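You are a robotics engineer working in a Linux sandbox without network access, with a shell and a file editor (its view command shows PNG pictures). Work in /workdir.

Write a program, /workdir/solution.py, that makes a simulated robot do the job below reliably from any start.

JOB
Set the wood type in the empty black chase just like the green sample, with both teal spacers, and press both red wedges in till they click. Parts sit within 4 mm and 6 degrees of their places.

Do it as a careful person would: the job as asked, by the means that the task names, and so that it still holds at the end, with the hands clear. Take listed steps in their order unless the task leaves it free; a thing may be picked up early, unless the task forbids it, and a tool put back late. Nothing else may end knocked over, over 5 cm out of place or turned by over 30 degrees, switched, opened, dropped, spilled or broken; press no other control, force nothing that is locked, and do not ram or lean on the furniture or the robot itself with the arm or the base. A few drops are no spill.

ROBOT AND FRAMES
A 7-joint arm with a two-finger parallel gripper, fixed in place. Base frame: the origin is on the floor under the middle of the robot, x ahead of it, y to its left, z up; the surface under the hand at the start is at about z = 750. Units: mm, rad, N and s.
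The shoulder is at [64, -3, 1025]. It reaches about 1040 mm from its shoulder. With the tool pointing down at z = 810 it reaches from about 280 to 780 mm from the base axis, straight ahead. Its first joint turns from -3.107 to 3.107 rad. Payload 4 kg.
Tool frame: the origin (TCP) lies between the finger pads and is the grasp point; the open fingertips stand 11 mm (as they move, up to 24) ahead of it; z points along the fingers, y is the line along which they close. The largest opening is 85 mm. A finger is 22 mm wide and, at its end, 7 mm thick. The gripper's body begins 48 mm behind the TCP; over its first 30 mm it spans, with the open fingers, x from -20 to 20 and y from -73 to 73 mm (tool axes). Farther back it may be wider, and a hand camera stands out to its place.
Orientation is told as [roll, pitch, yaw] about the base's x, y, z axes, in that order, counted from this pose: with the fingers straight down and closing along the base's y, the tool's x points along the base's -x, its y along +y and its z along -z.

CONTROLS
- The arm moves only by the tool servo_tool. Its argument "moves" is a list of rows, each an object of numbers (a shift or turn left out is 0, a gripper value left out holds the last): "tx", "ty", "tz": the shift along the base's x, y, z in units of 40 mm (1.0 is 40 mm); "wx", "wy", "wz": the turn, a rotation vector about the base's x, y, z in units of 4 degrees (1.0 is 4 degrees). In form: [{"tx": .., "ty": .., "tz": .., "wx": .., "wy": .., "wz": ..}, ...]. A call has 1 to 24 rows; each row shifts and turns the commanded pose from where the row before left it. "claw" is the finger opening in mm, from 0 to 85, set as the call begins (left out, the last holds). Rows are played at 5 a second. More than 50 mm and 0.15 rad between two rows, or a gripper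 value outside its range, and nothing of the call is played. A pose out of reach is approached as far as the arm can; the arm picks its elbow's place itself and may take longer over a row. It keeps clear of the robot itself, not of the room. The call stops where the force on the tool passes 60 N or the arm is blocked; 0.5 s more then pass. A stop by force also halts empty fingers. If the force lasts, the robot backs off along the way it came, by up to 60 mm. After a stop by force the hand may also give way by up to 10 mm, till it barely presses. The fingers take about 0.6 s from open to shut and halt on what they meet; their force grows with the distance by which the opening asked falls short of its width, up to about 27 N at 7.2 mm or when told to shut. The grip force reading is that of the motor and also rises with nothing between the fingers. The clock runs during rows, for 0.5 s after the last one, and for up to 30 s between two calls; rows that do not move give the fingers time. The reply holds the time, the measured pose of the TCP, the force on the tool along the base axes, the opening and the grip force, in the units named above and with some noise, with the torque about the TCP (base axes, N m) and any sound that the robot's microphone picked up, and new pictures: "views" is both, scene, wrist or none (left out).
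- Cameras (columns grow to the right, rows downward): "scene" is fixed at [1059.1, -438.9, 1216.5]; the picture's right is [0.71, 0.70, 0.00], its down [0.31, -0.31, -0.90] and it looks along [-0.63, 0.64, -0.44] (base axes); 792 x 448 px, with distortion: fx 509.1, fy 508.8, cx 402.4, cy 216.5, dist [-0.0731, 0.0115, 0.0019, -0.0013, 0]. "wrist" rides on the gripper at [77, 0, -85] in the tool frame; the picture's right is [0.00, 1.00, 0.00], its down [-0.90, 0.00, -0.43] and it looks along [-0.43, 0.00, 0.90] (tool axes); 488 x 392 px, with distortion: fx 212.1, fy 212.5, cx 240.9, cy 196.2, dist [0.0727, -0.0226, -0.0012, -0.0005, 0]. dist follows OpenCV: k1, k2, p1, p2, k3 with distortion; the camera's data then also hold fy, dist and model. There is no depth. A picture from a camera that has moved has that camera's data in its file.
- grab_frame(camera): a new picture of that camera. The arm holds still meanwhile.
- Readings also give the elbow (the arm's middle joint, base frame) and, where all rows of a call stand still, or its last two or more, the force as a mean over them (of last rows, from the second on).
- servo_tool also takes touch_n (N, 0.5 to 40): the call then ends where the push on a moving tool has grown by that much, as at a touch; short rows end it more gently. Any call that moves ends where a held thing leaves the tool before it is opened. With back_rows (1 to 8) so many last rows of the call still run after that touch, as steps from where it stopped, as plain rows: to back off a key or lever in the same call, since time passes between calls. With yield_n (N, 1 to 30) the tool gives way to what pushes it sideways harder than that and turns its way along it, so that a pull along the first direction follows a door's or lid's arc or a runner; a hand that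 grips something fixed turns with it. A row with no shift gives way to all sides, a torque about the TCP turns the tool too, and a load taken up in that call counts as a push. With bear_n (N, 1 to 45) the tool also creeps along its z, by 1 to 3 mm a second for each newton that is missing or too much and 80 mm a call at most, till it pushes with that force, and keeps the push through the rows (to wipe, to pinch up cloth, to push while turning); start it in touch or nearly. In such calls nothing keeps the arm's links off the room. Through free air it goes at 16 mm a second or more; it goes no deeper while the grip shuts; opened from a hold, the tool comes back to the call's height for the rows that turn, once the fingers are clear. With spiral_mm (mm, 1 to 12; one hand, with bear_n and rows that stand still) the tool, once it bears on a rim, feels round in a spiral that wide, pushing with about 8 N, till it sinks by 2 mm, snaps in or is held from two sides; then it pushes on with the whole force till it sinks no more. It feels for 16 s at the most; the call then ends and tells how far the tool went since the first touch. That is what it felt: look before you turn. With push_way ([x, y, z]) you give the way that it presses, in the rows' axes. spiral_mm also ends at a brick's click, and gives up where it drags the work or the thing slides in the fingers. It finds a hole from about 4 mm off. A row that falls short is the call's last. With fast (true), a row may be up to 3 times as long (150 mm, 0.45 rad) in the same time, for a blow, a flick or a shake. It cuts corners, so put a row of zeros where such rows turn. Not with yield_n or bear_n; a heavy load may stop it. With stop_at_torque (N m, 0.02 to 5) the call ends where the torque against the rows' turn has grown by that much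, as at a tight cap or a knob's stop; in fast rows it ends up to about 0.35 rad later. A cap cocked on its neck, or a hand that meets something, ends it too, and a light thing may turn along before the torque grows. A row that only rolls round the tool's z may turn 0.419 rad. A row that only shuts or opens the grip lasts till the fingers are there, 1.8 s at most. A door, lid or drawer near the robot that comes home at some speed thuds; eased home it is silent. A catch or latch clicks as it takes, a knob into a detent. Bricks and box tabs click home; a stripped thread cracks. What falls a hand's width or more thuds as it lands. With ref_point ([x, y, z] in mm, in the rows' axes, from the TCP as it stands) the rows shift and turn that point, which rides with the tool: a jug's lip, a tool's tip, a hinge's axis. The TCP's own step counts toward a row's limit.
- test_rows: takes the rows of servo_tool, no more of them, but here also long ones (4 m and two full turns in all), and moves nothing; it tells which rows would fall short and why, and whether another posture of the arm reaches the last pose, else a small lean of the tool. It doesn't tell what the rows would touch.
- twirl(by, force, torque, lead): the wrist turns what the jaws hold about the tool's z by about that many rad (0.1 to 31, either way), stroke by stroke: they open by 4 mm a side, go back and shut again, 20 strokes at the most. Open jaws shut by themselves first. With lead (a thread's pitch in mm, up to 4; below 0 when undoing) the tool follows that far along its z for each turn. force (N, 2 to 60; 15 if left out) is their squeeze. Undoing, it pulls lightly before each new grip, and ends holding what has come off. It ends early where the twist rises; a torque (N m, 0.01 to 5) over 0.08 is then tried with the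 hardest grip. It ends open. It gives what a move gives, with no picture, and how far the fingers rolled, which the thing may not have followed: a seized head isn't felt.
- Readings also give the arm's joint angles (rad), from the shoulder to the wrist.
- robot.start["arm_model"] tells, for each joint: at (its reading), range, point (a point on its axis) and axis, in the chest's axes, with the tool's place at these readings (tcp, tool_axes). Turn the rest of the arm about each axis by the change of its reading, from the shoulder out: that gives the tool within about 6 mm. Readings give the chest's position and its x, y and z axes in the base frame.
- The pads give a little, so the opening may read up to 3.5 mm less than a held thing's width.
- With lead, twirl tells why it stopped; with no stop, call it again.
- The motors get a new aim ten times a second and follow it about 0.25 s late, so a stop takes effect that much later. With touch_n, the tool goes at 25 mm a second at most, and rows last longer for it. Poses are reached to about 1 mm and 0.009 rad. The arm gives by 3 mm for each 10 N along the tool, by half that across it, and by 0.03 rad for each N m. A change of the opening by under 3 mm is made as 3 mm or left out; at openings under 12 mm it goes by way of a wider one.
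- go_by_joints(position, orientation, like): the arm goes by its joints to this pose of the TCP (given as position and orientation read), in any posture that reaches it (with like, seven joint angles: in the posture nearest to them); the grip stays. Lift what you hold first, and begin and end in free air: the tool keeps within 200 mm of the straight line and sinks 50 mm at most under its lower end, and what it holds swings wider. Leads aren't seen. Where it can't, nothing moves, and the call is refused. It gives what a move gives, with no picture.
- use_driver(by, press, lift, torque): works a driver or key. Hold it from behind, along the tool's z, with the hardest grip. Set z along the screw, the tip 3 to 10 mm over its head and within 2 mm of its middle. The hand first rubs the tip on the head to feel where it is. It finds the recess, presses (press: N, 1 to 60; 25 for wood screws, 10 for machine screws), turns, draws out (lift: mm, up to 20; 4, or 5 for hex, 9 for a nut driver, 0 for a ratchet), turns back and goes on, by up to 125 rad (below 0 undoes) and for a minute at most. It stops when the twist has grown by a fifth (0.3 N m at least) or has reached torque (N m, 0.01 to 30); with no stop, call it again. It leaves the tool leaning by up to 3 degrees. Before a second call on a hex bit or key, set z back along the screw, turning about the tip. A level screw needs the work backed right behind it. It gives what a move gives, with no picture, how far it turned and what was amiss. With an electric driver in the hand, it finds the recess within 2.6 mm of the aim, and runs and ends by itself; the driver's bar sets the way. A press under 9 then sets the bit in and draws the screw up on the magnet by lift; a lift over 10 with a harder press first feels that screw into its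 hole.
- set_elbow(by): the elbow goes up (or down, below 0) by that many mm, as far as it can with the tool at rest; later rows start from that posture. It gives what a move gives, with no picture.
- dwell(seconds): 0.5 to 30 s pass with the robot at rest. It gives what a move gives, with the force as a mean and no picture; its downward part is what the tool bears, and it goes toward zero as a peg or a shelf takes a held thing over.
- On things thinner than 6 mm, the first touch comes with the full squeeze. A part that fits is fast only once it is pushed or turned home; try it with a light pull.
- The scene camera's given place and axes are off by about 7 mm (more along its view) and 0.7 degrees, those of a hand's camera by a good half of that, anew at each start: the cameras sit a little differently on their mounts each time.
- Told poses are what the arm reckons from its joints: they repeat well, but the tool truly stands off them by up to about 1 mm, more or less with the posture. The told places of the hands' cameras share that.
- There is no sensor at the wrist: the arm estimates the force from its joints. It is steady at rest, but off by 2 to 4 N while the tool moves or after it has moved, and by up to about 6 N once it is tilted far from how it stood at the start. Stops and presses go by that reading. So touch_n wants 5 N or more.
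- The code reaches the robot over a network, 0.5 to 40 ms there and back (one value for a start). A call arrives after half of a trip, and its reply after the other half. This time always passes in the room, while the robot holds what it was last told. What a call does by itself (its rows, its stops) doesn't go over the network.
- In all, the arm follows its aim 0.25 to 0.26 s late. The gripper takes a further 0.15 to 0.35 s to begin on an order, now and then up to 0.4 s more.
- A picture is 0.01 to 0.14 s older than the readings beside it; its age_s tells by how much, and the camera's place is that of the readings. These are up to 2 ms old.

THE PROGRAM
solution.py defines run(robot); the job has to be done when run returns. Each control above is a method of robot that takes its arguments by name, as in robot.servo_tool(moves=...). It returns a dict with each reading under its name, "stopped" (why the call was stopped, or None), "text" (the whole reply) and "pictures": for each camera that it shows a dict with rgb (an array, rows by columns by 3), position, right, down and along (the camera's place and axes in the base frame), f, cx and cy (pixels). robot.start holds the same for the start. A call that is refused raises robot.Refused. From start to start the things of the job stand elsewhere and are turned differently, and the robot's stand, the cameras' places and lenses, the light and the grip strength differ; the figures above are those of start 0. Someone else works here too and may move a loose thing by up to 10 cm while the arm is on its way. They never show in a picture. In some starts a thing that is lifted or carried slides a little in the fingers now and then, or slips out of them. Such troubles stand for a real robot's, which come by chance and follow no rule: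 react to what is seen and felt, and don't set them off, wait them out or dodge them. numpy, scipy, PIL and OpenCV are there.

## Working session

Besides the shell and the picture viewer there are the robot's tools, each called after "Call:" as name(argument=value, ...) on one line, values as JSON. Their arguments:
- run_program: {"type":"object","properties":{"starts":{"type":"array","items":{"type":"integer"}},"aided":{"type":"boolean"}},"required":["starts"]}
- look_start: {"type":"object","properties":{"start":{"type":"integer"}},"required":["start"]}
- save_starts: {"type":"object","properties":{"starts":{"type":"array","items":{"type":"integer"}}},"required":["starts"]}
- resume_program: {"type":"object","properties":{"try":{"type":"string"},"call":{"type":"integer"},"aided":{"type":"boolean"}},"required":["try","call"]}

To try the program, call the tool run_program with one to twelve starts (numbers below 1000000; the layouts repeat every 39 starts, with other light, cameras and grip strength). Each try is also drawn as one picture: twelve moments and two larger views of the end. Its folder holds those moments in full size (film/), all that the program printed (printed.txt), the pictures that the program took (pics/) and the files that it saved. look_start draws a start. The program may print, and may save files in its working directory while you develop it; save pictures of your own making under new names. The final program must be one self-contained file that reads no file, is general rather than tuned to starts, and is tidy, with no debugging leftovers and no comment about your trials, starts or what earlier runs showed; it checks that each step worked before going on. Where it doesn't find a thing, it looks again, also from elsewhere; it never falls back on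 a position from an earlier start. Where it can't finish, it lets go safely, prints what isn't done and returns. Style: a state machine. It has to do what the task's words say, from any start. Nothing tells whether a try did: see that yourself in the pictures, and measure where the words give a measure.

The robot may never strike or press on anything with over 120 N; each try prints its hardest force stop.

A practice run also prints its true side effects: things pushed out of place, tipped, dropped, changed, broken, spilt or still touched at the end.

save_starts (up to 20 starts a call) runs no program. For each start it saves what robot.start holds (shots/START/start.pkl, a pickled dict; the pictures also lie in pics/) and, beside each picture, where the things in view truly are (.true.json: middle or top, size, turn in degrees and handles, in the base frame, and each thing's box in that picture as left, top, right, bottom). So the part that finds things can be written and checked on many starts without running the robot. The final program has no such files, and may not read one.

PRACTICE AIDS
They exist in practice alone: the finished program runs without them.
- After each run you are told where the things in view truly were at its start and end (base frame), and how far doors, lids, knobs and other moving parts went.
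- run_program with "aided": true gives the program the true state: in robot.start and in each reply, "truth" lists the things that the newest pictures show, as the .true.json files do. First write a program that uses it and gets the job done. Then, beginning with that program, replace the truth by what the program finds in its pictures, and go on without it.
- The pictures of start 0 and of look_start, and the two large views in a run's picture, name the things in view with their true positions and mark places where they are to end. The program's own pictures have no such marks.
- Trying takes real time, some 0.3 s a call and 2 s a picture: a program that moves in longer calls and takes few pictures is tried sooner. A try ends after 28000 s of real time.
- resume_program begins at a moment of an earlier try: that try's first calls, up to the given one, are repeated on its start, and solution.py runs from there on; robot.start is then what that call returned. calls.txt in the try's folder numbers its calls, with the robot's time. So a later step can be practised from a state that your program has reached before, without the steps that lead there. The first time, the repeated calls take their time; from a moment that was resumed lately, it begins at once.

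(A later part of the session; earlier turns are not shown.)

```bash
cd /workdir && cat src/f_find.py
```

```text
# ---------------------------------------------------------------- finding things

def paint(colours, name):
    """Which of the colours are of the named paint."""
    hue, depth, _ = np.moveaxis(cv2.cvtColor(colours.clip(0, 255) / 255, cv2.COLOR_RGB2HSV), -1, 0)
    middle, width, least, most = PAINTS[name]
    return (np.abs((hue - middle + 180) % 360 - 180) <= width) & (depth >= least) & (depth <= most)


def likeness(view, shape, pose, blockers=()):
    """From 0 to 1, how well the picture's colours match the upper faces of a shape at this pose."""
    shares, tones = [], {}
    for name, normal, points in shape.swatches:
        if pose[2, :3] @ normal > 0.6:
            points = carry(pose, points)
            points = points[view.sees(points, [(shape, pose), *blockers])]
            if len(points) >= 6:
                colours = view.colours(points)
                tones.setdefault(name, colours[0, :, 0])
                shares.append(paint(colours, name).mean())
    for dark, light in (("ink", "wood"), ("iron", "steel")):
        if dark in tones and light in tones:
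            shares.append((1.15 * tones[dark][:, None] < tones[light]).mean() ** 2)
    return min(shares, default=0.0)


def silhouette(view, shape, pose, blockers=()):
    """Up to 1, how well a shape of one vivid paint fills its outline in the picture and no more."""
    if shape.paint not in ("red", "teal"):
        return 1.0
    eye = carry(inv(pose), view.eye)
    rays = shape.points - eye
    aside = unit(np.cross(shape.ways, rays)) * 3.0 * norm(rays, axis=1)[:, None] / view.focal[0]
    probes = np.vstack([shape.points + aside, shape.points - aside])
    enter, leave = shape.solids[0].crossing(probes, probes - eye, 0)
    seen = view.sees(carry(pose, probes), blockers)
    inside, outside = seen & (enter < leave), seen & (enter >= leave)
    if min(inside.sum(), outside.sum()) < 5:
        return 0.5
    painted = paint(view.colours(carry(pose, probes)), shape.paint)[0]
    return painted[inside].mean() - painted[outside].mean()


def support(view, shape, pose, blockers):
    """The share of the shape's visible edges that the picture shows."""
    return fit(shape, pose, [view], [0.7] * 3 + [0.002] * 3, blockers, (1.5, 1.2)).support


def scan(view, shape, points, ways, centre, half, count):
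    """Yield (score, place, yaw) where a pattern of edges shows best, level with the centre."""
    angles = np.arctan2(ways[:, 1], ways[:, 0])
    radius = norm(points[:, :2], axis=1).max()
    step = 2.0 if shape.radius < 50 else 3.5
    cells, colours, field = view.flat(*centre.round(1), half, step)
    gate = norm(field, axis=2) > 0.1
    if shape.paint in ("red", "teal", "green"):
        gate &= cv2.blur(paint(colours, shape.paint) * 1.0, (5, 5)) > 0.15
    field = (field[..., 0] + 1j * field[..., 1]) * gate
    if np.abs(field).sum() < 15:
        return
    size = [fft.next_fast_len(len(field) + int(radius / step))] * 2
    spectrum = fft.fft2(field.astype(np.complex64), size)
    yaws = np.linspace(0, 2 * np.pi, int(np.pi * radius / step) + 1, endpoint=False)
    scores = np.zeros(yaws.shape + field.shape, np.float32)
    for yaw, score in zip(yaws, scores):
        kernel = np.zeros(size, np.complex64)
        places = np.rint(carry(spin(z=yaw), points)[:, :2] / step).astype(int)
        np.add.at(kernel, tuple(-places.T), -np.exp(-2j * (angles + yaw)) / len(points))
        score[:] = fft.ifft2(spectrum * fft.fft2(kernel)).real[:len(field), :len(field)]
    best = scores.max(0)
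    for _ in range(count):
        i, j = np.unravel_index(best.argmax(), best.shape)
        if best[i, j] > 0.1:
            yield best[i, j], cells[i, j], yaws[scores[:, i, j].argmax()]
        best[norm(cells - cells[i, j], axis=2) < 0.8 * radius] = 0


def sightings(view, shape, up, doubt):
    """Yield (worth, pose) for what looks like this shape on the table, with that axis up."""
    rest = resting(shape, up)
    points, ways = carry(rest, shape.points), shape.ways @ rest[:3, :3].T
    height = points[:, 2].max()
    top = (points[:, 2] > height - 2.5) & (np.abs(ways[:, 2]) < 0.3)
    centre, half = np.r_[view.eye[:2], TABLE + height], min(290, round(1.2 * (view.eye[2] - TABLE)))
    for score, place, yaw in scan(view, shape, points[top], ways[top], centre, half, 14):
        rivals = []
        for start in (shift(*place[:2], TABLE) @ spin(z=yaw + more) @ rest for more in (0, np.pi)):
            if score > 0.2 and likeness(view, shape, start) > 0.3:
                found = fit(shape, start, [view], doubt, reaches=(3, 2, 1.2))
                rivals.append((found.support * likeness(view, shape, found.pose), found.pose))
        if rivals:
            quality, pose = max(rivals, key=lambda rival: rival[0])
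            yield np.sqrt(score) * quality, pose


def guesses(view, shape, faces, centre, half):
    """Yield stacks of poses, each along one line of sight, for a thing that may lie anyhow."""
    leans = [size * turn(way * UP)[:, 0] for size, count in ((0, 1), (0.3, 6), (0.6, 12))
             for way in np.arange(count) * 2 * np.pi / count]
    eye = (view.eye[2] - centre[2]) * UP
    for up, lean in product(faces, leans):
        rest = spin(*lean) @ frame(rotation=resting(shape, up)[:3, :3]) @ frame(-shape.middle)
        points = carry(rest, shape.points)
        if np.ptp(points[:, 2]) > np.abs(up) @ shape.size + 35:
            continue
        seen = ~shape.solids[0].hides(shape.points, carry(inv(rest), eye), -0.05)
        points, ahead = (eye + (spots - eye) / (1 - spots[:, 2:] / eye[2])
                         for spots in (points, carry(rest, shape.points + shape.ways)))
        ways = ahead - points
        seen &= norm(ways, axis=1) > 0.4
        for _, place, yaw in scan(view, shape, points[seen], ways[seen], centre, half, 3):
            sight = unit(view.eye - place)
            pose = frame(place, turn(turn_onto(UP, sight))) @ spin(z=yaw) @ rest
            lifts = TABLE - shape.outline(pose)[:, 2].min() + np.arange(-3, 36, 2.5)
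            yield twist(np.outer(lifts, np.r_[sight / sight[2], 0, 0, 0])) @ pose


def agreement(views, shape, poses, blockers=()):
    """For each of a stack of like poses, the share of the shape's edges that the views show."""
    pose = poses[len(poses) // 2]
    total = np.zeros(len(poses))
    for view in views:
        seen = np.flatnonzero(view.sees(carry(pose, shape.points), [(shape, pose), *blockers]))
        chosen = seen[::len(seen) // 100 + 1]
        total += edge_score(view, shape, poses, chosen) * np.sqrt(len(seen)) / max(len(chosen), 30)
    return total / len(views) / np.sqrt(len(shape.points))


def search(shape, pose, views, doubt, blockers=(), axes=None, tries=3000):
    """Like fit, for a pose that may be off by all of its doubt."""
    axes = frame(carry(pose, shape.middle)) if axes is None else axes
    seen = [np.flatnonzero(view.sees(carry(pose, shape.points), [(shape, pose), *blockers]))
            for view in views]
    seen = [chosen[::len(chosen) // 100 + 1] for chosen in seen]
    dice = np.random.default_rng(0)
    steps = np.vstack([np.zeros(6), dice.uniform(-1, 1, (tries, 6)) * doubt])
    for scale in (0.2, 0.08, 0.0):
        poses = axes @ twist(steps) @ inv(axes) @ pose
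        scores = np.concatenate([
            sum(edge_score(view, shape, some, chosen) for view, chosen in zip(views, seen))
            for some in np.array_split(poses, len(poses) // 2000 + 1)])
        best = np.argsort(-scores)[:12]
        steps = np.vstack([steps[best], np.repeat(steps[best], 60, axis=0)
                           + dice.normal(size=(720, 6)) * doubt * scale])
    fits = [fit(shape, start, views, doubt, blockers, anchor=pose, axes=axes)
            for start in (pose, poses[best[0]], poses[best[5]])]
    return max(fits, key=lambda found: found.support)


def calibrate(shape, pose, views, mount):
    """Correct the camera's mount from views of a thing on the table, and return its pose."""
    matches = []
    for view in views:
        if view.sees(carry(pose, shape.points)).mean() < 0.3:
            continue
        found = search(shape, pose, [view], [12, 12, 9, 0.015, 0.015, 0.06], tries=8000)
        if found.support > 0.65:
            points, normals, offset, weight = edge_matches(view, shape, found.pose, (), 1.2)
            matches.append((view, carry(inv(found.pose), points), normals, np.sqrt(weight),
                            view.project(points) + normals * offset[:, None]))
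    if len(matches) < 6:
        return None

    def misses(x):
        mount[:] = twist(x[:6])
        moved = pose @ shift(*x[6:8]) @ spin(z=x[8])
        return np.concatenate([
            ((view.project(carry(moved, points)) - spots) * normals).sum(1) * weight
            for view, points, normals, weight, spots in matches])

    x = least_squares(misses, np.zeros(9), x_scale="jac").x
    x = least_squares(misses, x, x_scale="jac", loss="cauchy", f_scale=0.7).x
    if np.median(np.abs(misses(x))) > 1.0:
        mount[:] = np.eye(4)
        return None
    return pose @ shift(*x[6:8]) @ spin(z=x[8])
```

```bash
cd /workdir && grep -v '^snap' runs/022_start107/debug.txt | cut -c1-200 | sed -n 20,120p; echo ......; grep -v '^snap' runs/022_start110/debug.txt | cut -c1-200 | sed -n 20,70p
```

```text
== survey None
== take_stock None
spot stick 0.92 [697.8 -141.8 761.3] 1.52
spot block 0.83 [558.4 40.6 759.6] 0.45
spot A 0.80 [463.0 126.1 761.3] 0.66
spot wedge 0.78 [561.7 -37.8 756.1] 0.34
spot G 0.78 [191.6 460.6 761.4] 0.23
spot D 0.77 [229.1 401.0 760.9] 1.59
spot S 0.75 [216.0 270.0 760.6] 1.29
spot wedge 0.75 [650.9 2.6 756.5] 1.15
spot E 0.71 [353.5 282.0 761.2] None
spot R 0.70 [319.3 229.9 761.6] 0.13
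spot N 0.67 [329.6 421.4 761.3] 0.24
== read_sample None
== survey None
== take_stock None
spot sample 0.66 [872.0 -141.5 780.1] None
spot stick 0.90 [697.3 -143.0 760.3] 1.37
spot block 0.89 [558.3 40.5 760.3] 0.30
spot wedge 0.82 [561.7 -38.2 755.8] 0.41
spot G 0.73 [191.2 461.2 761.4] 0.75
spot R 0.73 [319.2 229.8 761.5] 0.08
spot wedge 0.71 [651.7 2.5 755.9] 0.85
spot D 0.71 [227.8 401.4 760.4] 1.71
spot N 0.67 [330.2 421.0 761.1] 0.84
spot A 0.52 [462.9 126.4 761.7] 0.41
== read_sample None
== survey None
== take_stock None
spot sample 0.67 [872.7 -140.3 779.7] None
spot stick 0.92 [697.7 -142.0 761.5] 1.83
spot block 0.85 [558.6 40.9 759.5] 0.68
spot G 0.80 [191.4 460.3 761.3] 0.89
spot wedge 0.78 [561.7 -37.3 756.3] 1.11
spot A 0.77 [463.2 126.4 761.3] 0.33
spot D 0.76 [229.2 400.7 760.6] 1.74
spot S 0.76 [216.3 270.3 760.7] 0.90
spot wedge 0.76 [650.5 2.6 756.2] 1.23
spot R 0.70 [319.4 229.7 761.6] 0.19
spot E 0.68 [354.5 282.6 761.7] 1.18
spot N 0.67 [329.8 421.3 761.9] 0.61
== read_sample None
== survey None
== take_stock None
spot sample 0.65 [872.1 -141.4 780.1] None
spot stick 0.91 [697.3 -142.8 760.5] 1.01
spot block 0.86 [558.1 40.8 759.8] 0.47
spot wedge 0.82 [561.6 -38.1 755.5] 0.87
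spot G 0.74 [191.5 460.5 760.5] 1.03
spot D 0.73 [227.8 401.2 760.4] 1.80
spot R 0.71 [319.3 229.7 761.2] 0.30
spot N 0.67 [329.7 421.2 762.0] 0.58
spot wedge 0.65 [651.5 2.6 756.0] 0.94
spot A 0.52 [463.0 126.2 761.7] 0.38
== read_sample None
== survey None
== take_stock None
spot sample 0.66 [872.5 -140.3 779.9] None
spot stick 0.91 [697.7 -142.2 761.4] 1.59
spot block 0.84 [558.2 41.0 760.0] 0.23
spot A 0.77 [462.9 126.4 761.1] 0.47
spot wedge 0.77 [561.6 -37.4 756.3] 0.89
spot D 0.77 [229.3 400.8 760.4] 1.90
spot G 0.77 [191.5 460.5 761.1] 0.37
spot wedge 0.73 [650.8 2.5 756.3] 0.83
spot S 0.72 [216.2 270.1 760.7] 0.85
spot E 0.70 [354.1 282.7 761.3] 0.49
spot R 0.67 [319.5 229.9 762.1] 0.61
spot N 0.65 [329.3 421.2 761.8] 0.46
== read_sample None
== survey None
== take_stock None
spot sample 0.65 [872.3 -141.3 780.4] None
spot stick 0.91 [697.5 -142.8 760.4] 0.76
spot wedge 0.84 [561.7 -38.1 755.7] 0.75
spot block 0.82 [558.5 40.1 759.4] 1.11
spot R 0.72 [319.3 229.7 761.6] 0.25
spot G 0.72 [191.7 460.4 760.2] 1.29
spot D 0.72 [228.2 401.4 760.7] 1.48
spot N 0.68 [329.9 421.3 761.9] 0.69
spot wedge 0.65 [651.6 2.5 756.1] 0.86
spot A 0.50 [462.9 126.4 761.6] 0.14
== read_sample None
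== survey None
== finish None
......
== survey None
== take_stock None
spot stick 0.90 [591.7 -64.4 760.2] 0.62
spot block 0.85 [731.5 32.8 760.2] 0.50
spot wedge 0.84 [630.0 211.0 755.7] 1.05
spot wedge 0.83 [665.6 42.8 753.7] 2.17
spot G 0.81 [468.1 118.2 760.7] None
spot A 0.77 [343.5 500.0 761.4] 1.07
spot D 0.77 [394.2 288.0 760.0] 1.50
spot R 0.76 [340.6 170.2 761.0] 0.55
spot S 0.75 [544.1 304.6 759.5] 2.18
spot N 0.74 [347.2 348.2 761.1] 0.91
spot E 0.66 [276.0 306.7 760.9] 0.81
== read_sample None
== survey None
== take_stock None
spot sample 0.64 [871.5 -137.5 779.8] None
spot stick 0.92 [592.5 -64.6 761.3] 1.49
spot wedge 0.80 [629.9 211.7 755.3] 0.87
spot block 0.80 [731.7 32.6 760.2] 0.33
spot wedge 0.75 [665.8 43.1 756.4] 0.73
spot S 0.74 [545.6 304.5 760.0] 2.06
spot A 0.74 [343.0 500.9 761.0] 1.19
spot N 0.70 [346.7 347.3 761.2] 1.04
spot D 0.64 [394.6 287.4 760.7] 1.05
spot E 0.64 [276.1 306.2 761.4] 0.53
spot R 0.61 [340.6 169.9 761.0] 0.65
== read_sample None
== survey None
== take_stock None
spot sample 0.66 [872.2 -137.1 778.6] None
spot stick 0.89 [591.8 -64.3 760.3] 0.82
spot wedge 0.86 [629.0 211.1 756.7] 1.43
spot block 0.85 [731.5 32.6 760.0] 0.21
spot wedge 0.84 [665.7 42.7 753.8] 1.98
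spot R 0.78 [340.3 169.9 761.1] 0.47
spot G 0.78 [467.9 118.7 759.9] 1.66
spot D 0.77 [395.2 286.8 761.1] 0.97
spot S 0.76 [544.5 304.9 760.5] 1.59
spot A 0.74 [343.5 499.5 761.5] 1.46
spot N 0.73 [347.0 347.9 761.4] 0.66
spot E 0.66 [275.7 306.4 760.9] 0.77
== read_sample None
== survey None
== take_stock None
spot sample 0.64 [871.4 -137.7 779.8] None
spot stick 0.93 [592.3 -64.4 761.3] 1.44
spot wedge 0.82 [629.6 211.8 755.4] 1.00
spot block 0.80 [731.6 32.5 760.0] 0.12
spot A 0.79 [343.0 500.7 761.5] 1.31
spot wedge 0.76 [665.6 43.8 756.3] 1.22
```

```bash
cd /workdir && cat src/d_things.py src/b_model.py; cat tmp/show.py; cat src/z_dbg.py
```

```text
# ---------------------------------------------------------------- the things of the job

TABLE = 750.0
BED, RIM = 5.0, 17.0                    # heights in the chase
END, BACK, LEDGE, FRONT = 105.3, 35.3, -25.1, -34.5
POCKETS, POCKET_HALF = (-55.0, 55.0), 20.7
BODY, SHOULDER, FACE = 20.0, 20.7, 23.0     # heights of a spacer, a letter's block and its face
DEPTH = 42.0

# Middle and half width of each paint's hue in degrees, its least and its greatest saturation.
PAINTS = {"red": (358, 14, 0.3, 1), "teal": (179, 23, 0.25, 1), "green": (145, 27, 0.2, 1),
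          "wood": (40, 24, 0.17, 1), "ink": (0, 180, 0, 0.5), "iron": (0, 180, 0, 0.45),
          "steel": (0, 180, 0, 0.35), "table": (27, 22, 0.12, 1)}

# Width of each letter's block and the outlines of its mirrored face.
GLYPHS = {
    "S": (23.8, "-.5,18.4 -6,17 -8.4,13.7 -9.4,9.3 -4.9,8.3 -3.4,11.8 .1,13 3,11.7 3.8,7.8 1.9,4.8 "
                "-5.9,1.8 -9,-1.3 -10.3,-7.3 -9,-13.8 -5.2,-17.4 -.4,-18.3 4.4,-17.4 8,-14.1 "
                "9.8,-8.5 5.2,-7.2 3.4,-11.3 -.9,-12.6 -4.4,-11.3 -5.5,-7.3 -3.4,-3.7 5,-.5 "
                "7.9,2.8 8.8,8.1 7.9,13.7 4.7,17.2"),
    "N": (30.3, "13.2,18 5.7,18 -7.4,-8.9 -7.4,18 -13.2,18 -13.2,-18 -5.7,-18 7.4,8.9 7.4,-18 "
                "13.2,-18"),
    "E": (20.9, "-8.1,18 -8.1,12.1 4,12.1 4,3.2 -7.2,3.2 -7.2,-2.7 4,-2.7 4,-12.1 -8.6,-12.1 "
                "-8.6,-18 8.5,-18 8.5,18"),
    "D": (27.8, "12,18.1 1.5,18.2 -4.4,16.9 -8.9,12.9 -11.2,6.9 -11.8,0 -11,-6.9 -8.7,-12.6 "
                "-4.5,-17 1.4,-18 12,-18; 6.3,-12.1 1.5,-12.2 -2.8,-10.6 -5.1,-6.3 -6.1,0 "
                "-5.4,6.5 -2.9,10.7 1.7,12.2 6.3,12.3"),
    "R": (25.9, "11.1,18 -1.8,18 -6.4,16.6 -9.2,12.6 -9.8,6.5 -8.5,.6 -4.7,-3.2 -10.8,-18 -5,-18 "
                ".4,-4.5 6.1,-4.5 6.1,-18 11.1,-18; 6.1,1.7 -1.2,1.6 -3.7,3 -4.8,6.8 -3.9,10.7 "
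                "-.9,12.1 6.1,12.2"),
    "A": (32.0, "3.7,18 -3.7,18 -14.1,-18 -8,-18 -5.3,-9 5.3,-9 8,-18 14.1,-18; "
                "0,10.6 4.1,-3.1 -4.1,-3.1"),
    "G": (29.0, "-1,18.5 -6.9,16.6 -10.5,13.2 -12.2,8.8 -7.3,6.8 -5.1,10.7 -.8,12.2 3.6,11.1 "
                "6.1,6.8 7.1,0 6.1,-7.2 3.4,-11.1 -1.4,-12.5 -7.5,-10.2 -7.5,-4.6 -1.4,-4.6 -1.4,1 "
                "-12.7,1 -12.7,-12.5 -7.3,-17 -.3,-18.5 6.1,-16.8 10.8,-11.4 12.4,-3.6 12.5,3.7 "
                "10.3,11.9 5.8,17"),
}


def glyph_outlines(letter):
    return [np.array([pair.split(",") for pair in text.split()], float)
            for text in GLYPHS[letter][1].split(";")]


def letter_shape(letter):
    half = GLYPHS[letter][0] / 2
    body = box(-half, half, -DEPTH / 2, DEPTH / 2, 0, SHOULDER)
    face = [line for outline in glyph_outlines(letter) for line in level(outline, FACE)]
    spots = grid(span(half - 1.5, 1.0), span(DEPTH / 2 - 1.5, 1.0))
    outline, *holes = (points.astype(np.float32) for points in glyph_outlines(letter))
    inside = np.array([min([cv2.pointPolygonTest(outline, tuple(spot), True)]
                           + [-cv2.pointPolygonTest(hole, tuple(spot), True) for hole in holes])
                       for spot in spots])
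    swatches = [("ink", UP, np.insert(spots[inside > 1.2], 2, FACE, axis=1)),
                ("wood", UP, np.insert(spots[inside < -2.0], 2, SHOULDER, axis=1))]
    swatches += [("wood", normal, points) for normal, points in body.skin(3.0) if normal[2] < 1]
    relief = box(1.5 - half, half - 1.5, -18.5, 18.5, SHOULDER, FACE)
    return Shape([body], face + body.lines, 1.5, swatches, [body, relief], inked=len(face))


def spacer_shape(length, width, step):
    body = box(-length / 2, length / 2, -width / 2, width / 2, 0, BODY)
    return Shape([body], body.lines, step, [("teal", *face) for face in body.skin(4.0)])


def wedge_shape():
    """A wedge standing on its thin edge."""
    body = Solid([(-3.7, 0), (3.7, 0), (5.75, 10), (5.75, 22.8), (-5.75, 22.8), (-5.75, 10)],
                 -19.87, 19.87, axis=0)
    lines = [(a, b) for a, b in body.lines if not a[2] == b[2] == 10 or a[0] == b[0]]
    return Shape([body], lines, 1.2, [("red", *face) for face in body.skin(3.0)])


def chase_shape(filled):
    """The empty chase or the filled sample, with x along it and the wedge pockets towards -y."""
    far, side = 121.1, 51.0
    a, b = POCKETS[1] - POCKET_HALF, POCKETS[1] + POCKET_HALF
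    right = [(END, BACK), (END, LEDGE), (b, LEDGE), (b, FRONT), (a, FRONT), (a, LEDGE)]
    inner = right + [(-x, y) for x, y in reversed(right)]
    rails = [(-far, far, BACK, side), (-far, far, -side, FRONT), (-a, a, -side, LEDGE),
             (END, far, -side, side), (-far, -END, -side, side),
             (b, far, -side, LEDGE), (-far, -b, -side, LEDGE)]
    outer = [(-far, -side), (far, -side), (far, side), (-far, side)]
    solids, lines = [box(*rail, 0, RIM - 0.2) for rail in rails], level(outer, RIM - 0.2)
    tops = np.vstack([grid(span(110, 5), [-43], [RIM]), grid([-113, 113], span(40, 5), [RIM])])
    if filled:
        lines += level([(-END, LEDGE), (END, LEDGE), (END, BACK), (-END, BACK)], RIM - 0.2)[1::2]
        swatches = [("green", UP, tops), ("teal", UP, grid(span(95, 5), [-14.2], [BED + BODY])),
                    ("red", UP, grid(np.r_[-66:-43:4, 44:67:4], [-29, -27], [28]))]
        return Shape(solids + [box(-55, 55, BACK, side, RIM, 53)], lines, 3.0, swatches,
                     [box(-far, far, -side, side, 0, 32), box(-60, 60, 20, side + 15, 0, 58)])
    return Shape(solids, lines + level(inner, RIM - 0.2) + level(inner, BED + 0.3), 3.0,
                 [("iron", UP, tops), ("steel", UP, grid(span(90, 10), span(15, 7), [BED]))])


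SHAPES = {letter: letter_shape(letter) for letter in GLYPHS}
SHAPES.update(block=spacer_shape(17.7, DEPTH, 1.5), stick=spacer_shape(208.8, 13.8, 2.5),
              wedge=wedge_shape(), chase=chase_shape(False), sample=chase_shape(True))


def resting(shape, up):
    """Pose of a shape that lies at the origin on the plane z = 0, with this axis of it up."""
    pose = frame(rotation=turn(turn_onto(up, UP) if up[2] > -0.5 else [np.pi, 0, 0]))
    pose = pose @ frame(-shape.middle)
    return shift(z=-shape.outline(pose)[:, 2].min()) @ pose


def up_axis(pose):
    return nearest_axis(pose[2, :3])


def tilt(pose):
    return np.arccos(min(np.abs(pose[2, :3]).max(), 1))


def levelled(shape, pose, floor):
    """The nearest pose in which the shape lies flat on the floor."""
    middle = frame(carry(pose, shape.middle))
    pose = middle @ spin(*turn_onto(pose[:3, :3] @ up_axis(pose), UP)) @ inv(middle) @ pose
    return shift(z=floor - shape.outline(pose)[:, 2].min()) @ pose


def about_middle(shape, pose, axis):
    """The pose turned by 180 degrees about one of the shape's own axes through its middle."""
    return pose @ frame(shape.middle) @ spin(*np.pi * axis) @ frame(-shape.middle)


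class Thing:
    """A thing on the table, and what is known of it."""

    def __init__(self, kind):
        self.kind, self.shape = kind, SHAPES[kind]
        self.spacer = self.shape.paint == "teal"
        self.pose = None        # where it was last seen
        self.up = np.eye(3)[1 if kind == "wedge" else 2]    # which of its axes points up
        self.goal = None        # where it is to end, in the chase's frame
        self.seat = None        # where it sits in the chase, once it is set
        self.tries = self.presses = 0

    @property
    def middle(self):
        return carry(self.pose, self.shape.middle)

    @property
    def top(self):
        return self.shape.outline(self.pose)[:, 2].max()

    @property
    def body(self):
        return self.shape, self.pose

    @property
    def faces(self):
        """The axes that may point up after a fall, without those that look alike."""
        x, y, z = np.eye(3)
        return {"stick": [z, y], "block": [z, x, y], "wedge": [y, z, -z, x]}.get(
            self.kind, [z, x, -x, y, -y, -z])

    def flips(self, up):
        """How many quarter turns set the thing upright when this axis of it points up."""
        if up[2] > 0 or (self.spacer and up[2]):
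            return 0
        return 2 if up[2] or (self.kind == "stick" and up[1]) else 1

    def alike(self, pose):
        """The upright poses that cannot be told from this one."""
        both_ways = self.kind in ("N", "block", "stick", "wedge")
        return [pose, pose @ spin(z=np.pi)] if both_ways else [pose]

    def covers(self, point, margin):
        return (np.abs(carry(inv(self.pose), point) - self.shape.middle)
                < self.shape.size / 2 + margin).all()
# ---------------------------------------------------------------- the hand

DOWN = np.diag([-1.0, 1.0, -1.0, 1.0])      # the tool's axes with the fingers straight down
ROW_UNITS = np.array([40.0] * 3 + [np.radians(4)] * 3)
LATTICE = turn([0, 0, np.pi / 4])           # the arm stands at whole millimetres along these axes
CAMERA = frame((77, 0, -85), Rotation.from_matrix(np.array(
    [[0, 1, 0], [-0.903, 0, -0.43], [-0.43, 0, 0.903]]).T).as_matrix())
NUDGE_SIZES = np.array([0.1] * 3 + [0.001] * 3)
NUDGES = twist(np.diag(NUDGE_SIZES))


def fingertip(gap):
    """How far the fingertips stand ahead of the TCP at an opening."""
    return 11 + 55.4 * (np.sqrt(1 - (gap / 114.3 - 0.085) ** 2) - 0.752)


@lru_cache(maxsize=None)
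def _finger_solids(gap):
    half, tip = gap / 2, fingertip(gap)
    solids = [box(-20, 20, -44, 44, -105, -48)]
    linkage = [(half + 1, tip - 42), (half + 12, tip - 37), (half + 33, tip - 43),
               (0.15 * gap + 64, tip - 108), (5, -80)]
    for side in (-1, 1):
        solids += [box(-11, 11, side * half, side * (half + 7), tip - 38, tip),
                   box(-8, 8, side * (half + 7), side * (half + 13), tip - 38, tip - 6),
                   Solid([(side * y, z) for y, z in linkage], -20, 20, axis=0)]
    return solids


def finger_solids(gap):
    return _finger_solids(round(gap))


HAND_BULK = [box(-20, 20, -44, 44, -105, -48), box(-57, -20, -17, 17, -121, -83),
             Solid([(53, -103), (91, -85), (101, -108), (63, -126)], -22, 22, axis=1),
             box(-48, 83, -48, 48, -200, -140)]


@lru_cache(maxsize=None)
def hand_points(gap):
    """Points on the hand, and how high above the table each has to stay."""
    fingers, bulk = (np.vstack([np.vstack([sample_lines(solid.lines, step)[0], solid.corners])
                                for solid in solids])
                     for solids, step in ((finger_solids(gap)[1:], 3.5), (HAND_BULK, 8.0)))
    points = np.vstack([fingers, bulk])
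    return points, np.interp(fingertip(gap) - points[:, 2], [12, 60], [1.0, 22.0])
exec(open('/workdir/tmp/common.py').read())
def states(d):
    S=[]
    with open(d+'/states.pkl','rb') as f:
        while True:
            try: S.append(pickle.load(f))
            except EOFError: break
    fs=sorted(glob.glob(d+'/pics/*wrist.png'),key=lambda f:int(os.path.basename(f).split('_')[0]))[1:]
    return S,fs
def getview(d,n):
    S,fs=states(d); s=S[n-1]
    return View(loadpic(fs[n-1]),s[2],s[3])
if __name__=='__main__':
    d=glob.glob('/workdir/runs/'+sys.argv[1])[0]; sc=float(sys.argv[2]); ov=int(sys.argv[3])
    S,fs=states(d); ims=[]
    for n in map(int,sys.argv[4:]):
        v=getview(d,n); th=S[min(n,len(S)-1) if ov==2 else n-1][4]
        im=overlay(v,[(SHAPES[k],P) for k,P,_ in th if P is not None] if ov else [],sc if sc!=int(sc) else int(sc),mask=False)
        cv2.putText(im,str(n),(5,20),0,.7,(0,255,255),2); ims.append(im)
    tile(ims,min(len(ims),max(1,int(1990/(488*sc)))))
import pickle as _pk, time as _tm, os as _os, glob as _gl
_DBG={}
def _fmt(a):
    if isinstance(a,np.ndarray): return '['+' '.join('%.1f'%x for x in a.ravel())+']'
    if isinstance(a,(float,np.floating)): return '%.2f'%a
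    return str(a)
def dbg(*a):
    with open('debug.txt','a') as f: f.write(' '.join(_fmt(x) for x in a)+'\n')
def dbg_diff(a,b):
    return untwist(inv(a)@b)*[1,1,1,57.3,57.3,57.3]
def dbg_snap(eyes,view):
    n=_DBG['n']=_DBG.get('n',0)+1
    dbg('snap',n,'cpu',_tm.process_time())
    with open('states.pkl','ab') as f: _pk.dump((n,view.told,view.gap,eyes.mount.copy(),[(t.kind,t.pose,t.seat is not None) for t in eyes.things]),f)
FORCE_P=0.0
STICK_ONLY=False
def dbg_hold(job):
    with open('holds.pkl','ab') as f: _pk.dump((_DBG['n'],job.part.kind,job.part.pose),f)
def dbg_drop(job,end):
    rng=_DBG.setdefault('rng',np.random.default_rng(int(abs(job.chase.pose[0,3])*1000)))
    done=_DBG.setdefault('dropped',[])
    if STICK_ONLY and not done:
        done.append(job.part)
        P=job.held(); mid=frame(job.part.middle); ax=P[:3,0]
        opts=[shift(z=45)@mid@spin(*s*0.95*ax)@inv(mid)@job.arm.pose for s in (-1,1)]
        job.arm.move(shift(z=45)@job.arm.pose,min(opts,key=job.arm.strain))
        job.arm.move(shift(z=-35)@job.arm.pose)
        job.arm.set_gap(45); job.arm.rise(job.arm.pose[2,3]+50); job.arm.aim=0.0; job.arm.set_gap(0)
        raise Trouble('forced roll')
    if done.count(job.part)<1 and rng.random()<FORCE_P:
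        done.append(job.part)
        rows=job.arm.rows([end],25.0)[:-2]; n=len(rows)
        k=max(0,n-2-int(rng.integers(0,4))) if rng.random()<0.75 else int(rng.integers(0,n))
        if k: job.arm.call(rows[:k])
        job.arm.call(rows[k:k+4],claw=job.arm.gap+8)
        job.arm.aim=0.0
        raise Trouble('forced drop')
```

```bash
cd /workdir && awk '/== read_sample/{getline; print}' runs/022_start107/debug.txt | head -2; awk '/== read_sample/{getline; print}' runs/022_start110/debug.txt | head -2; python3 tmp/show.py '022_start107' 2 2 37 && cp tmp/a.png tmp/b.png && python3 tmp/show.py '022_start110' 2 2 37 && python3 -c "
import cv2,numpy as np
a=cv2.imread('/workdir/tmp/a.png');b=cv2.imread('/workdir/tmp/b.png');cv2.imwrite('/workdir/tmp/a.png',np.hstack([b[:, :976],a[:, :976]]))"
```

```text
snap 37 cpu 58.70
snap 48 cpu 82.80
snap 37 cpu 64.75
snap 48 cpu 89.02
```

View /workdir/tmp/a.png

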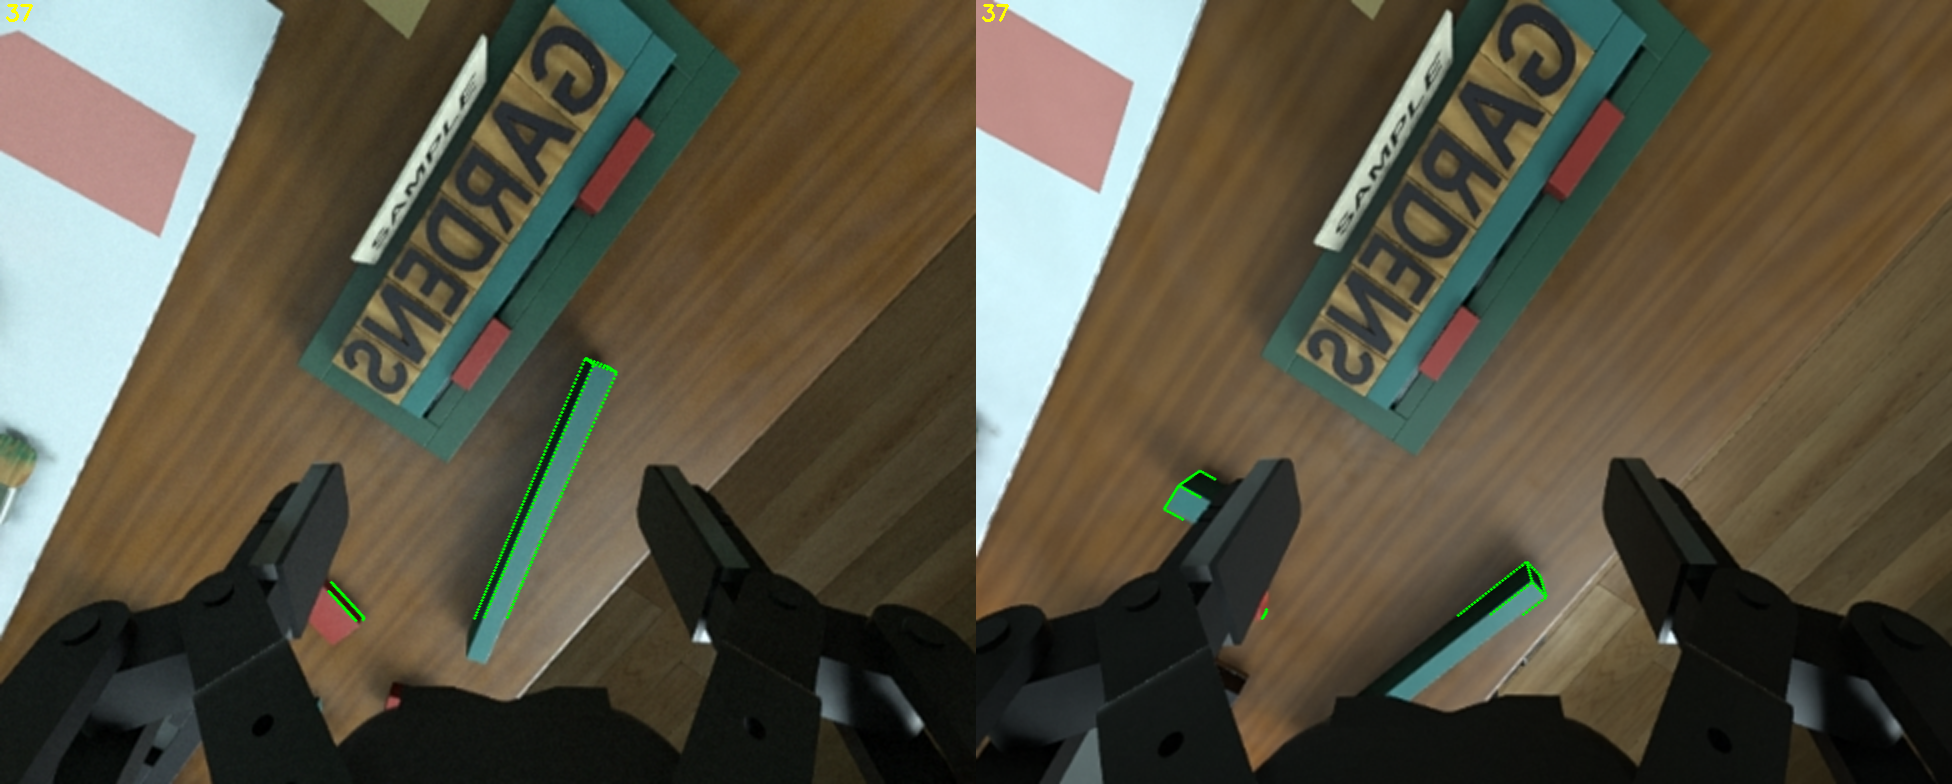

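```bash
cd /workdir && awk '/== locate wedge/{p=1} p' runs/022_start112/debug.txt | cut -c1-190 | head -150
```

```text
== locate wedge
snap 123 cpu 177.56
measure wedge 1 flat sup 0.98 1.00 110 worst 0.97 col 1.00 d [-0.3 0.0 -0.7 -0.0 -0.2 -0.0]
look back 25
snap 124 cpu 177.97
snap 125 cpu 178.01
measure wedge 3 flat sup 0.95 0.96 435 worst 0.92 col 1.00 d [0.0 0.0 0.1 -0.0 -0.0 -0.0]
== plan_step wedge
measure wedge 3 flat sup 0.95 0.96 435 worst 0.91 col 1.00 d [0.0 0.0 0.0 0.0 0.0 0.0]
measure wedge 3 flat sup 0.89 0.91 439 worst 0.84 col 1.00 d [0.0 -0.0 -0.1 -0.0 -0.2 -0.0]
ends wedge [(0.954, 435), (0.886, 439)]
plan -1.92 False 38.80 [5.0 24.2 11.4 -89.4 12.1 -12.1] [472.3 423.5 755.8 29.6 -110.4 -110.4]
== approach wedge
snap 126 cpu 195.85
measure wedge 4 flat sup 0.92 0.93 579 worst 0.81 col 1.00 d [0.0 0.0 0.0 0.0 0.0 0.0]
== grip wedge
grip 23.10 [0.6 0.0 -1.1 -0.0 0.3 0.0] [0.7 0.7 2.7]
== carry wedge
carry at 39.13 18.40
== inspect wedge
snap 127 cpu 196.71
in_hand wedge 0.82 0.77 143 [-0.9 1.5 -0.4 -0.2 0.3 0.3]
== set_down wedge
REPLY stopped in row 9: the force on the tool changed by as much as was asked; the commanded pose now lies on the row's line, as far along as the tool got None t 742.00 [463.2 432.8 781.1] 2
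set_down [-0.6 1.2 -0.1 -0.2 -0.4 -0.1] None [0.4 0.6 3.0]
== choose wedge
== locate wedge
snap 128 cpu 197.54
measure wedge 1 flat sup 0.97 0.99 110 worst 0.98 col 1.00 d [0.3 0.0 0.1 -0.0 -0.2 -0.0]
snap 129 cpu 197.79
snap 130 cpu 197.82
measure wedge 3 flat sup 0.90 0.87 398 worst 0.89 col 1.00 d [-0.3 -0.0 0.2 0.0 -0.4 -0.0]
== plan_step wedge
measure wedge 3 flat sup 0.91 0.88 398 worst 0.88 col 1.00 d [0.0 0.0 -0.0 0.0 -0.0 -0.0]
measure wedge 3 flat sup 0.81 0.83 398 worst 0.81 col 1.00 d [0.2 -0.0 -0.1 0.0 0.1 -0.0]
ends wedge [(0.91, 398), (0.807, 398)]
plan -3.34 False 55.74 [0.0 20.8 25.1 -39.0 39.0 83.8] [466.6 433.4 750.0 0.0 0.0 45.0]
== approach wedge
snap 131 cpu 199.76
measure wedge 4 flat sup 0.92 0.90 557 worst 0.90 col 1.00 d [-0.0 -0.1 0.0 0.0 0.0 0.0]
== grip wedge
grip 40.00 [1.1 0.0 -0.1 -0.2 -0.1 0.4] [1.7 -0.8 1.6]
== carry wedge
carry at 35.11 13.81
== inspect wedge
snap 132 cpu 200.39
in_hand wedge 0.94 0.67 159 [-1.1 1.3 0.6 0.0 0.1 -0.2]
== set_down wedge
set_down [0.8 0.8 -0.2 0.1 -0.1 0.1] None [0.7 0.2 2.5]
== choose wedge
== locate wedge
snap 133 cpu 201.10
measure wedge 1 flat sup 0.99 0.99 96 worst 0.99 col 1.00 d [-0.2 0.1 0.0 -0.0 -0.0 -0.1]
snap 134 cpu 201.42
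snap 135 cpu 201.45
measure wedge 3 flat sup 0.87 0.92 365 worst 0.90 col 1.00 d [0.5 -0.0 -0.1 -0.0 -0.0 -0.4]
== plan_step wedge
measure wedge 3 flat sup 0.88 0.91 365 worst 0.90 col 1.00 d [0.0 -0.0 -0.0 0.0 0.0 -0.0]
measure wedge 3 flat sup 0.39 0.54 474 worst 0.35 col 0.91 d [-0.2 2.0 -0.1 0.0 0.0 -0.5]
ends wedge [(0.879, 365), None]
plan 0.00 True 55.74 [0.0 0.0 37.6 -0.0 -0.0 -90.0] [575.8 261.6 754.6 -0.0 0.0 25.1]
== approach wedge
snap 136 cpu 202.69
measure wedge 4 flat sup 0.87 0.88 524 worst 0.85 col 1.00 d [0.4 -0.0 0.1 -0.0 0.0 0.0]
== grip wedge
grip 40.00 [-0.1 0.4 -0.2 -0.0 0.1 -0.4] [-0.3 1.2 1.9]
== carry wedge
carry at 39.81 4.01
== inspect wedge
snap 137 cpu 203.31
in_hand wedge 0.98 0.70 159 [-1.3 0.2 1.3 -0.1 0.5 0.2]
chase 0.84 260 [0.4 -0.5 -0.8 0.1 0.1 0.0]
== insert wedge
drop 4.28
leg [2.6 -3.4 17.6 -0.3 -9.3 0.0] [0.3 0.2 -0.5] None [0.1 -1.6 1.2]
leg [2.2 -0.0 16.7 0.3 -9.3 -0.0] [-0.2 -0.4 0.2] None [1.1 -0.0 0.8]
leg [2.0 -0.1 11.2 -0.0 -9.0 0.0] [-0.1 -0.5 0.7] None [0.4 -0.2 1.7]
leg [-0.7 -0.9 12.9 -0.0 -9.0 0.0] [-0.8 0.3 -0.9] None [0.6 -1.0 1.4]
leg [-0.5 0.6 4.7 0.2 -0.1 -0.2] [0.5 -0.2 -0.4] None [-0.4 -3.9 3.5]
leg [-0.4 0.4 4.7 0.2 -0.0 0.4] [0.3 -0.4 -0.4] None [-1.7 -3.6 4.4]
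== verify wedge
snap 138 cpu 204.20
chase 0.92 302 [0.4 0.2 0.3 0.3 -0.2 0.1]
measure wedge 1 flat sup 0.56 0.52 96 worst 0.56 col 1.00 d [-0.5 0.9 1.2 -0.3 0.1 0.0]
seat wedge inf False
== seek wedge
snap 139 cpu 204.51
snap 140 cpu 204.54
snap 141 cpu 204.58
snap 142 cpu 204.60
 hunt 0.44 worth 0.05 sup 0.49 looks 0.43 [578.0 263.6 782.2] [0.0 -0.0 -1.0] 22.83 -154.12
 hunt 0.43 worth 0.10 sup 0.83 looks 0.90 [575.3 261.9 767.9] [0.0 -0.0 1.0] 5.30 -154.88
 hunt 0.43 worth 0.07 sup 0.51 looks 0.78 [574.1 262.3 772.4] [0.0 -0.0 1.0] 23.97 -154.42
 hunt 0.42 worth 0.11 sup 0.83 looks 0.91 [575.3 262.0 767.9] [0.0 -0.0 1.0] 5.46 -154.75
 hunt 0.39 worth 0.04 sup 0.47 looks 0.41 [578.1 257.8 775.0] [0.0 1.0 0.0] 1.04 -155.05
 hunt 0.39 worth 0.11 sup 0.82 looks 0.90 [575.4 262.5 767.1] [0.0 -0.0 1.0] 5.83 -154.37
 hunt 0.39 worth 0.07 sup 0.61 looks 0.86 [575.7 262.1 768.6] [0.0 0.0 -1.0] 15.92 -154.78
 hunt 0.38 worth 0.10 sup 0.84 looks 0.78 [575.4 261.6 767.2] [-0.0 0.0 1.0] 3.70 25.11
 hunt 0.38 worth 0.07 sup 0.61 looks 0.87 [575.8 262.1 768.7] [-0.0 -0.0 -1.0] 15.88 25.20
 hunt 0.37 worth 0.11 sup 0.87 looks 0.78 [575.4 261.6 767.1] [0.0 -0.0 1.0] 3.27 -154.85
 hunt 0.36 worth 0.04 sup 0.47 looks 0.40 [578.3 257.9 775.1] [0.0 1.0 0.0] 0.92 -155.04
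 hunt 0.36 worth 0.10 sup 0.80 looks 0.91 [575.3 262.3 767.2] [0.0 -0.0 1.0] 6.00 -154.24
== survey wedge
snap 143 cpu 210.91
snap 144 cpu 210.93
snap 145 cpu 210.94
snap 146 cpu 210.95
snap 147 cpu 210.96
snap 148 cpu 210.98
snap 149 cpu 210.99
snap 150 cpu 211.01
snap 151 cpu 211.02
snap 152 cpu 211.04
snap 153 cpu 211.05
snap 154 cpu 211.06
snap 155 cpu 211.07
snap 156 cpu 211.09
snap 157 cpu 211.10
snap 158 cpu 211.12
snap 159 cpu 211.13
snap 160 cpu 211.15
snap 161 cpu 211.16
snap 162 cpu 211.17
== take_stock wedge
spot wedge 0.80 [644.5 124.6 756.3] 0.61
spot wedge 0.75 [575.3 259.7 761.6] 4.11
== choose wedge
== locate wedge
== seek wedge
snap 163 cpu 214.99
snap 164 cpu 215.01
snap 165 cpu 215.04
snap 166 cpu 215.06
 hunt 0.42 worth 0.06 sup 0.52 looks 0.85 [575.0 261.1 769.5] [0.0 0.0 -1.0] 13.98 -155.28
 hunt 0.39 worth 0.09 sup 0.50 looks 0.72 [575.3 262.1 770.0] [0.0 0.0 1.0] 2.95 -155.08
 hunt 0.39 worth 0.11 sup 0.68 looks 0.81 [575.5 261.6 768.5] [0.0 0.0 1.0] 3.37 -157.54
 hunt 0.38 worth 0.07 sup 0.53 looks 0.66 [575.8 262.7 776.8] [0.0 -0.0 -1.0] 9.85 -155.23
 hunt 0.36 worth 0.05 sup 0.45 looks 0.57 [576.9 263.2 776.9] [-0.0 -0.0 -1.0] 9.77 -155.17
 hunt 0.36 worth 0.04 sup 0.52 looks 0.42 [574.8 262.9 772.7] [0.0 1.0 0.0] 21.20 -157.47
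 hunt 0.36 worth 0.05 sup 0.45 looks 0.57 [577.0 263.3 776.8] [0.0 0.0 -1.0] 9.75 24.85
 hunt 0.36 worth 0.11 sup 0.81 looks 0.89 [576.1 261.0 767.8] [-0.0 -0.0 1.0] 1.49 24.89
 hunt 0.35 worth 0.11 sup 0.80 looks 0.88 [576.1 261.0 767.8] [0.0 0.0 1.0] 1.57 -155.08
 hunt 0.35 worth 0.04 sup 0.56 looks 0.32 [572.1 264.9 764.8] [0.0 -0.0 1.0] 17.43 -154.25
 hunt 0.35 worth 0.08 sup 0.41 looks 0.72 [574.3 262.6 773.5] [0.0 -0.0 1.0] 22.01 -153.90
 hunt 0.34 worth 0.07 sup 0.66 looks 0.50 [575.2 263.4 770.5] [-0.0 1.0 -0.0] 29.81 -154.85
== survey wedge
snap 167 cpu 220.76
snap 168 cpu 220.78
snap 169 cpu 220.79
snap 170 cpu 220.80
```

```bash
cd /workdir && cat tmp/crop.py; python3 tmp/show.py '022_start112' 1.3 0 138 139 140 141 142 163
```

```text
exec(open('/workdir/tmp/show.py').read().split("if __name__")[0])
d=glob.glob('/workdir/runs/'+sys.argv[1])[0]; sc=int(sys.argv[2]); ov=int(sys.argv[3]); x0,y0,x1,y1=map(int,sys.argv[4].split(','))
S,fs=states(d); ims=[]
for n in map(int,sys.argv[5:]):
    v=getview(d,n); th=S[min(n,len(S)-1) if ov==2 else n-1][4]
    im=overlay(v,[(SHAPES[k],P) for k,P,_ in th if P is not None] if ov else [],sc,mask=False)[y0*sc:y1*sc,x0*sc:x1*sc].copy()
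    cv2.putText(im,str(n),(5,20),0,.7,(0,255,255),2); ims.append(im)
tile(ims,min(len(ims),max(1,int(1990/((x1-x0)*sc)))))
```

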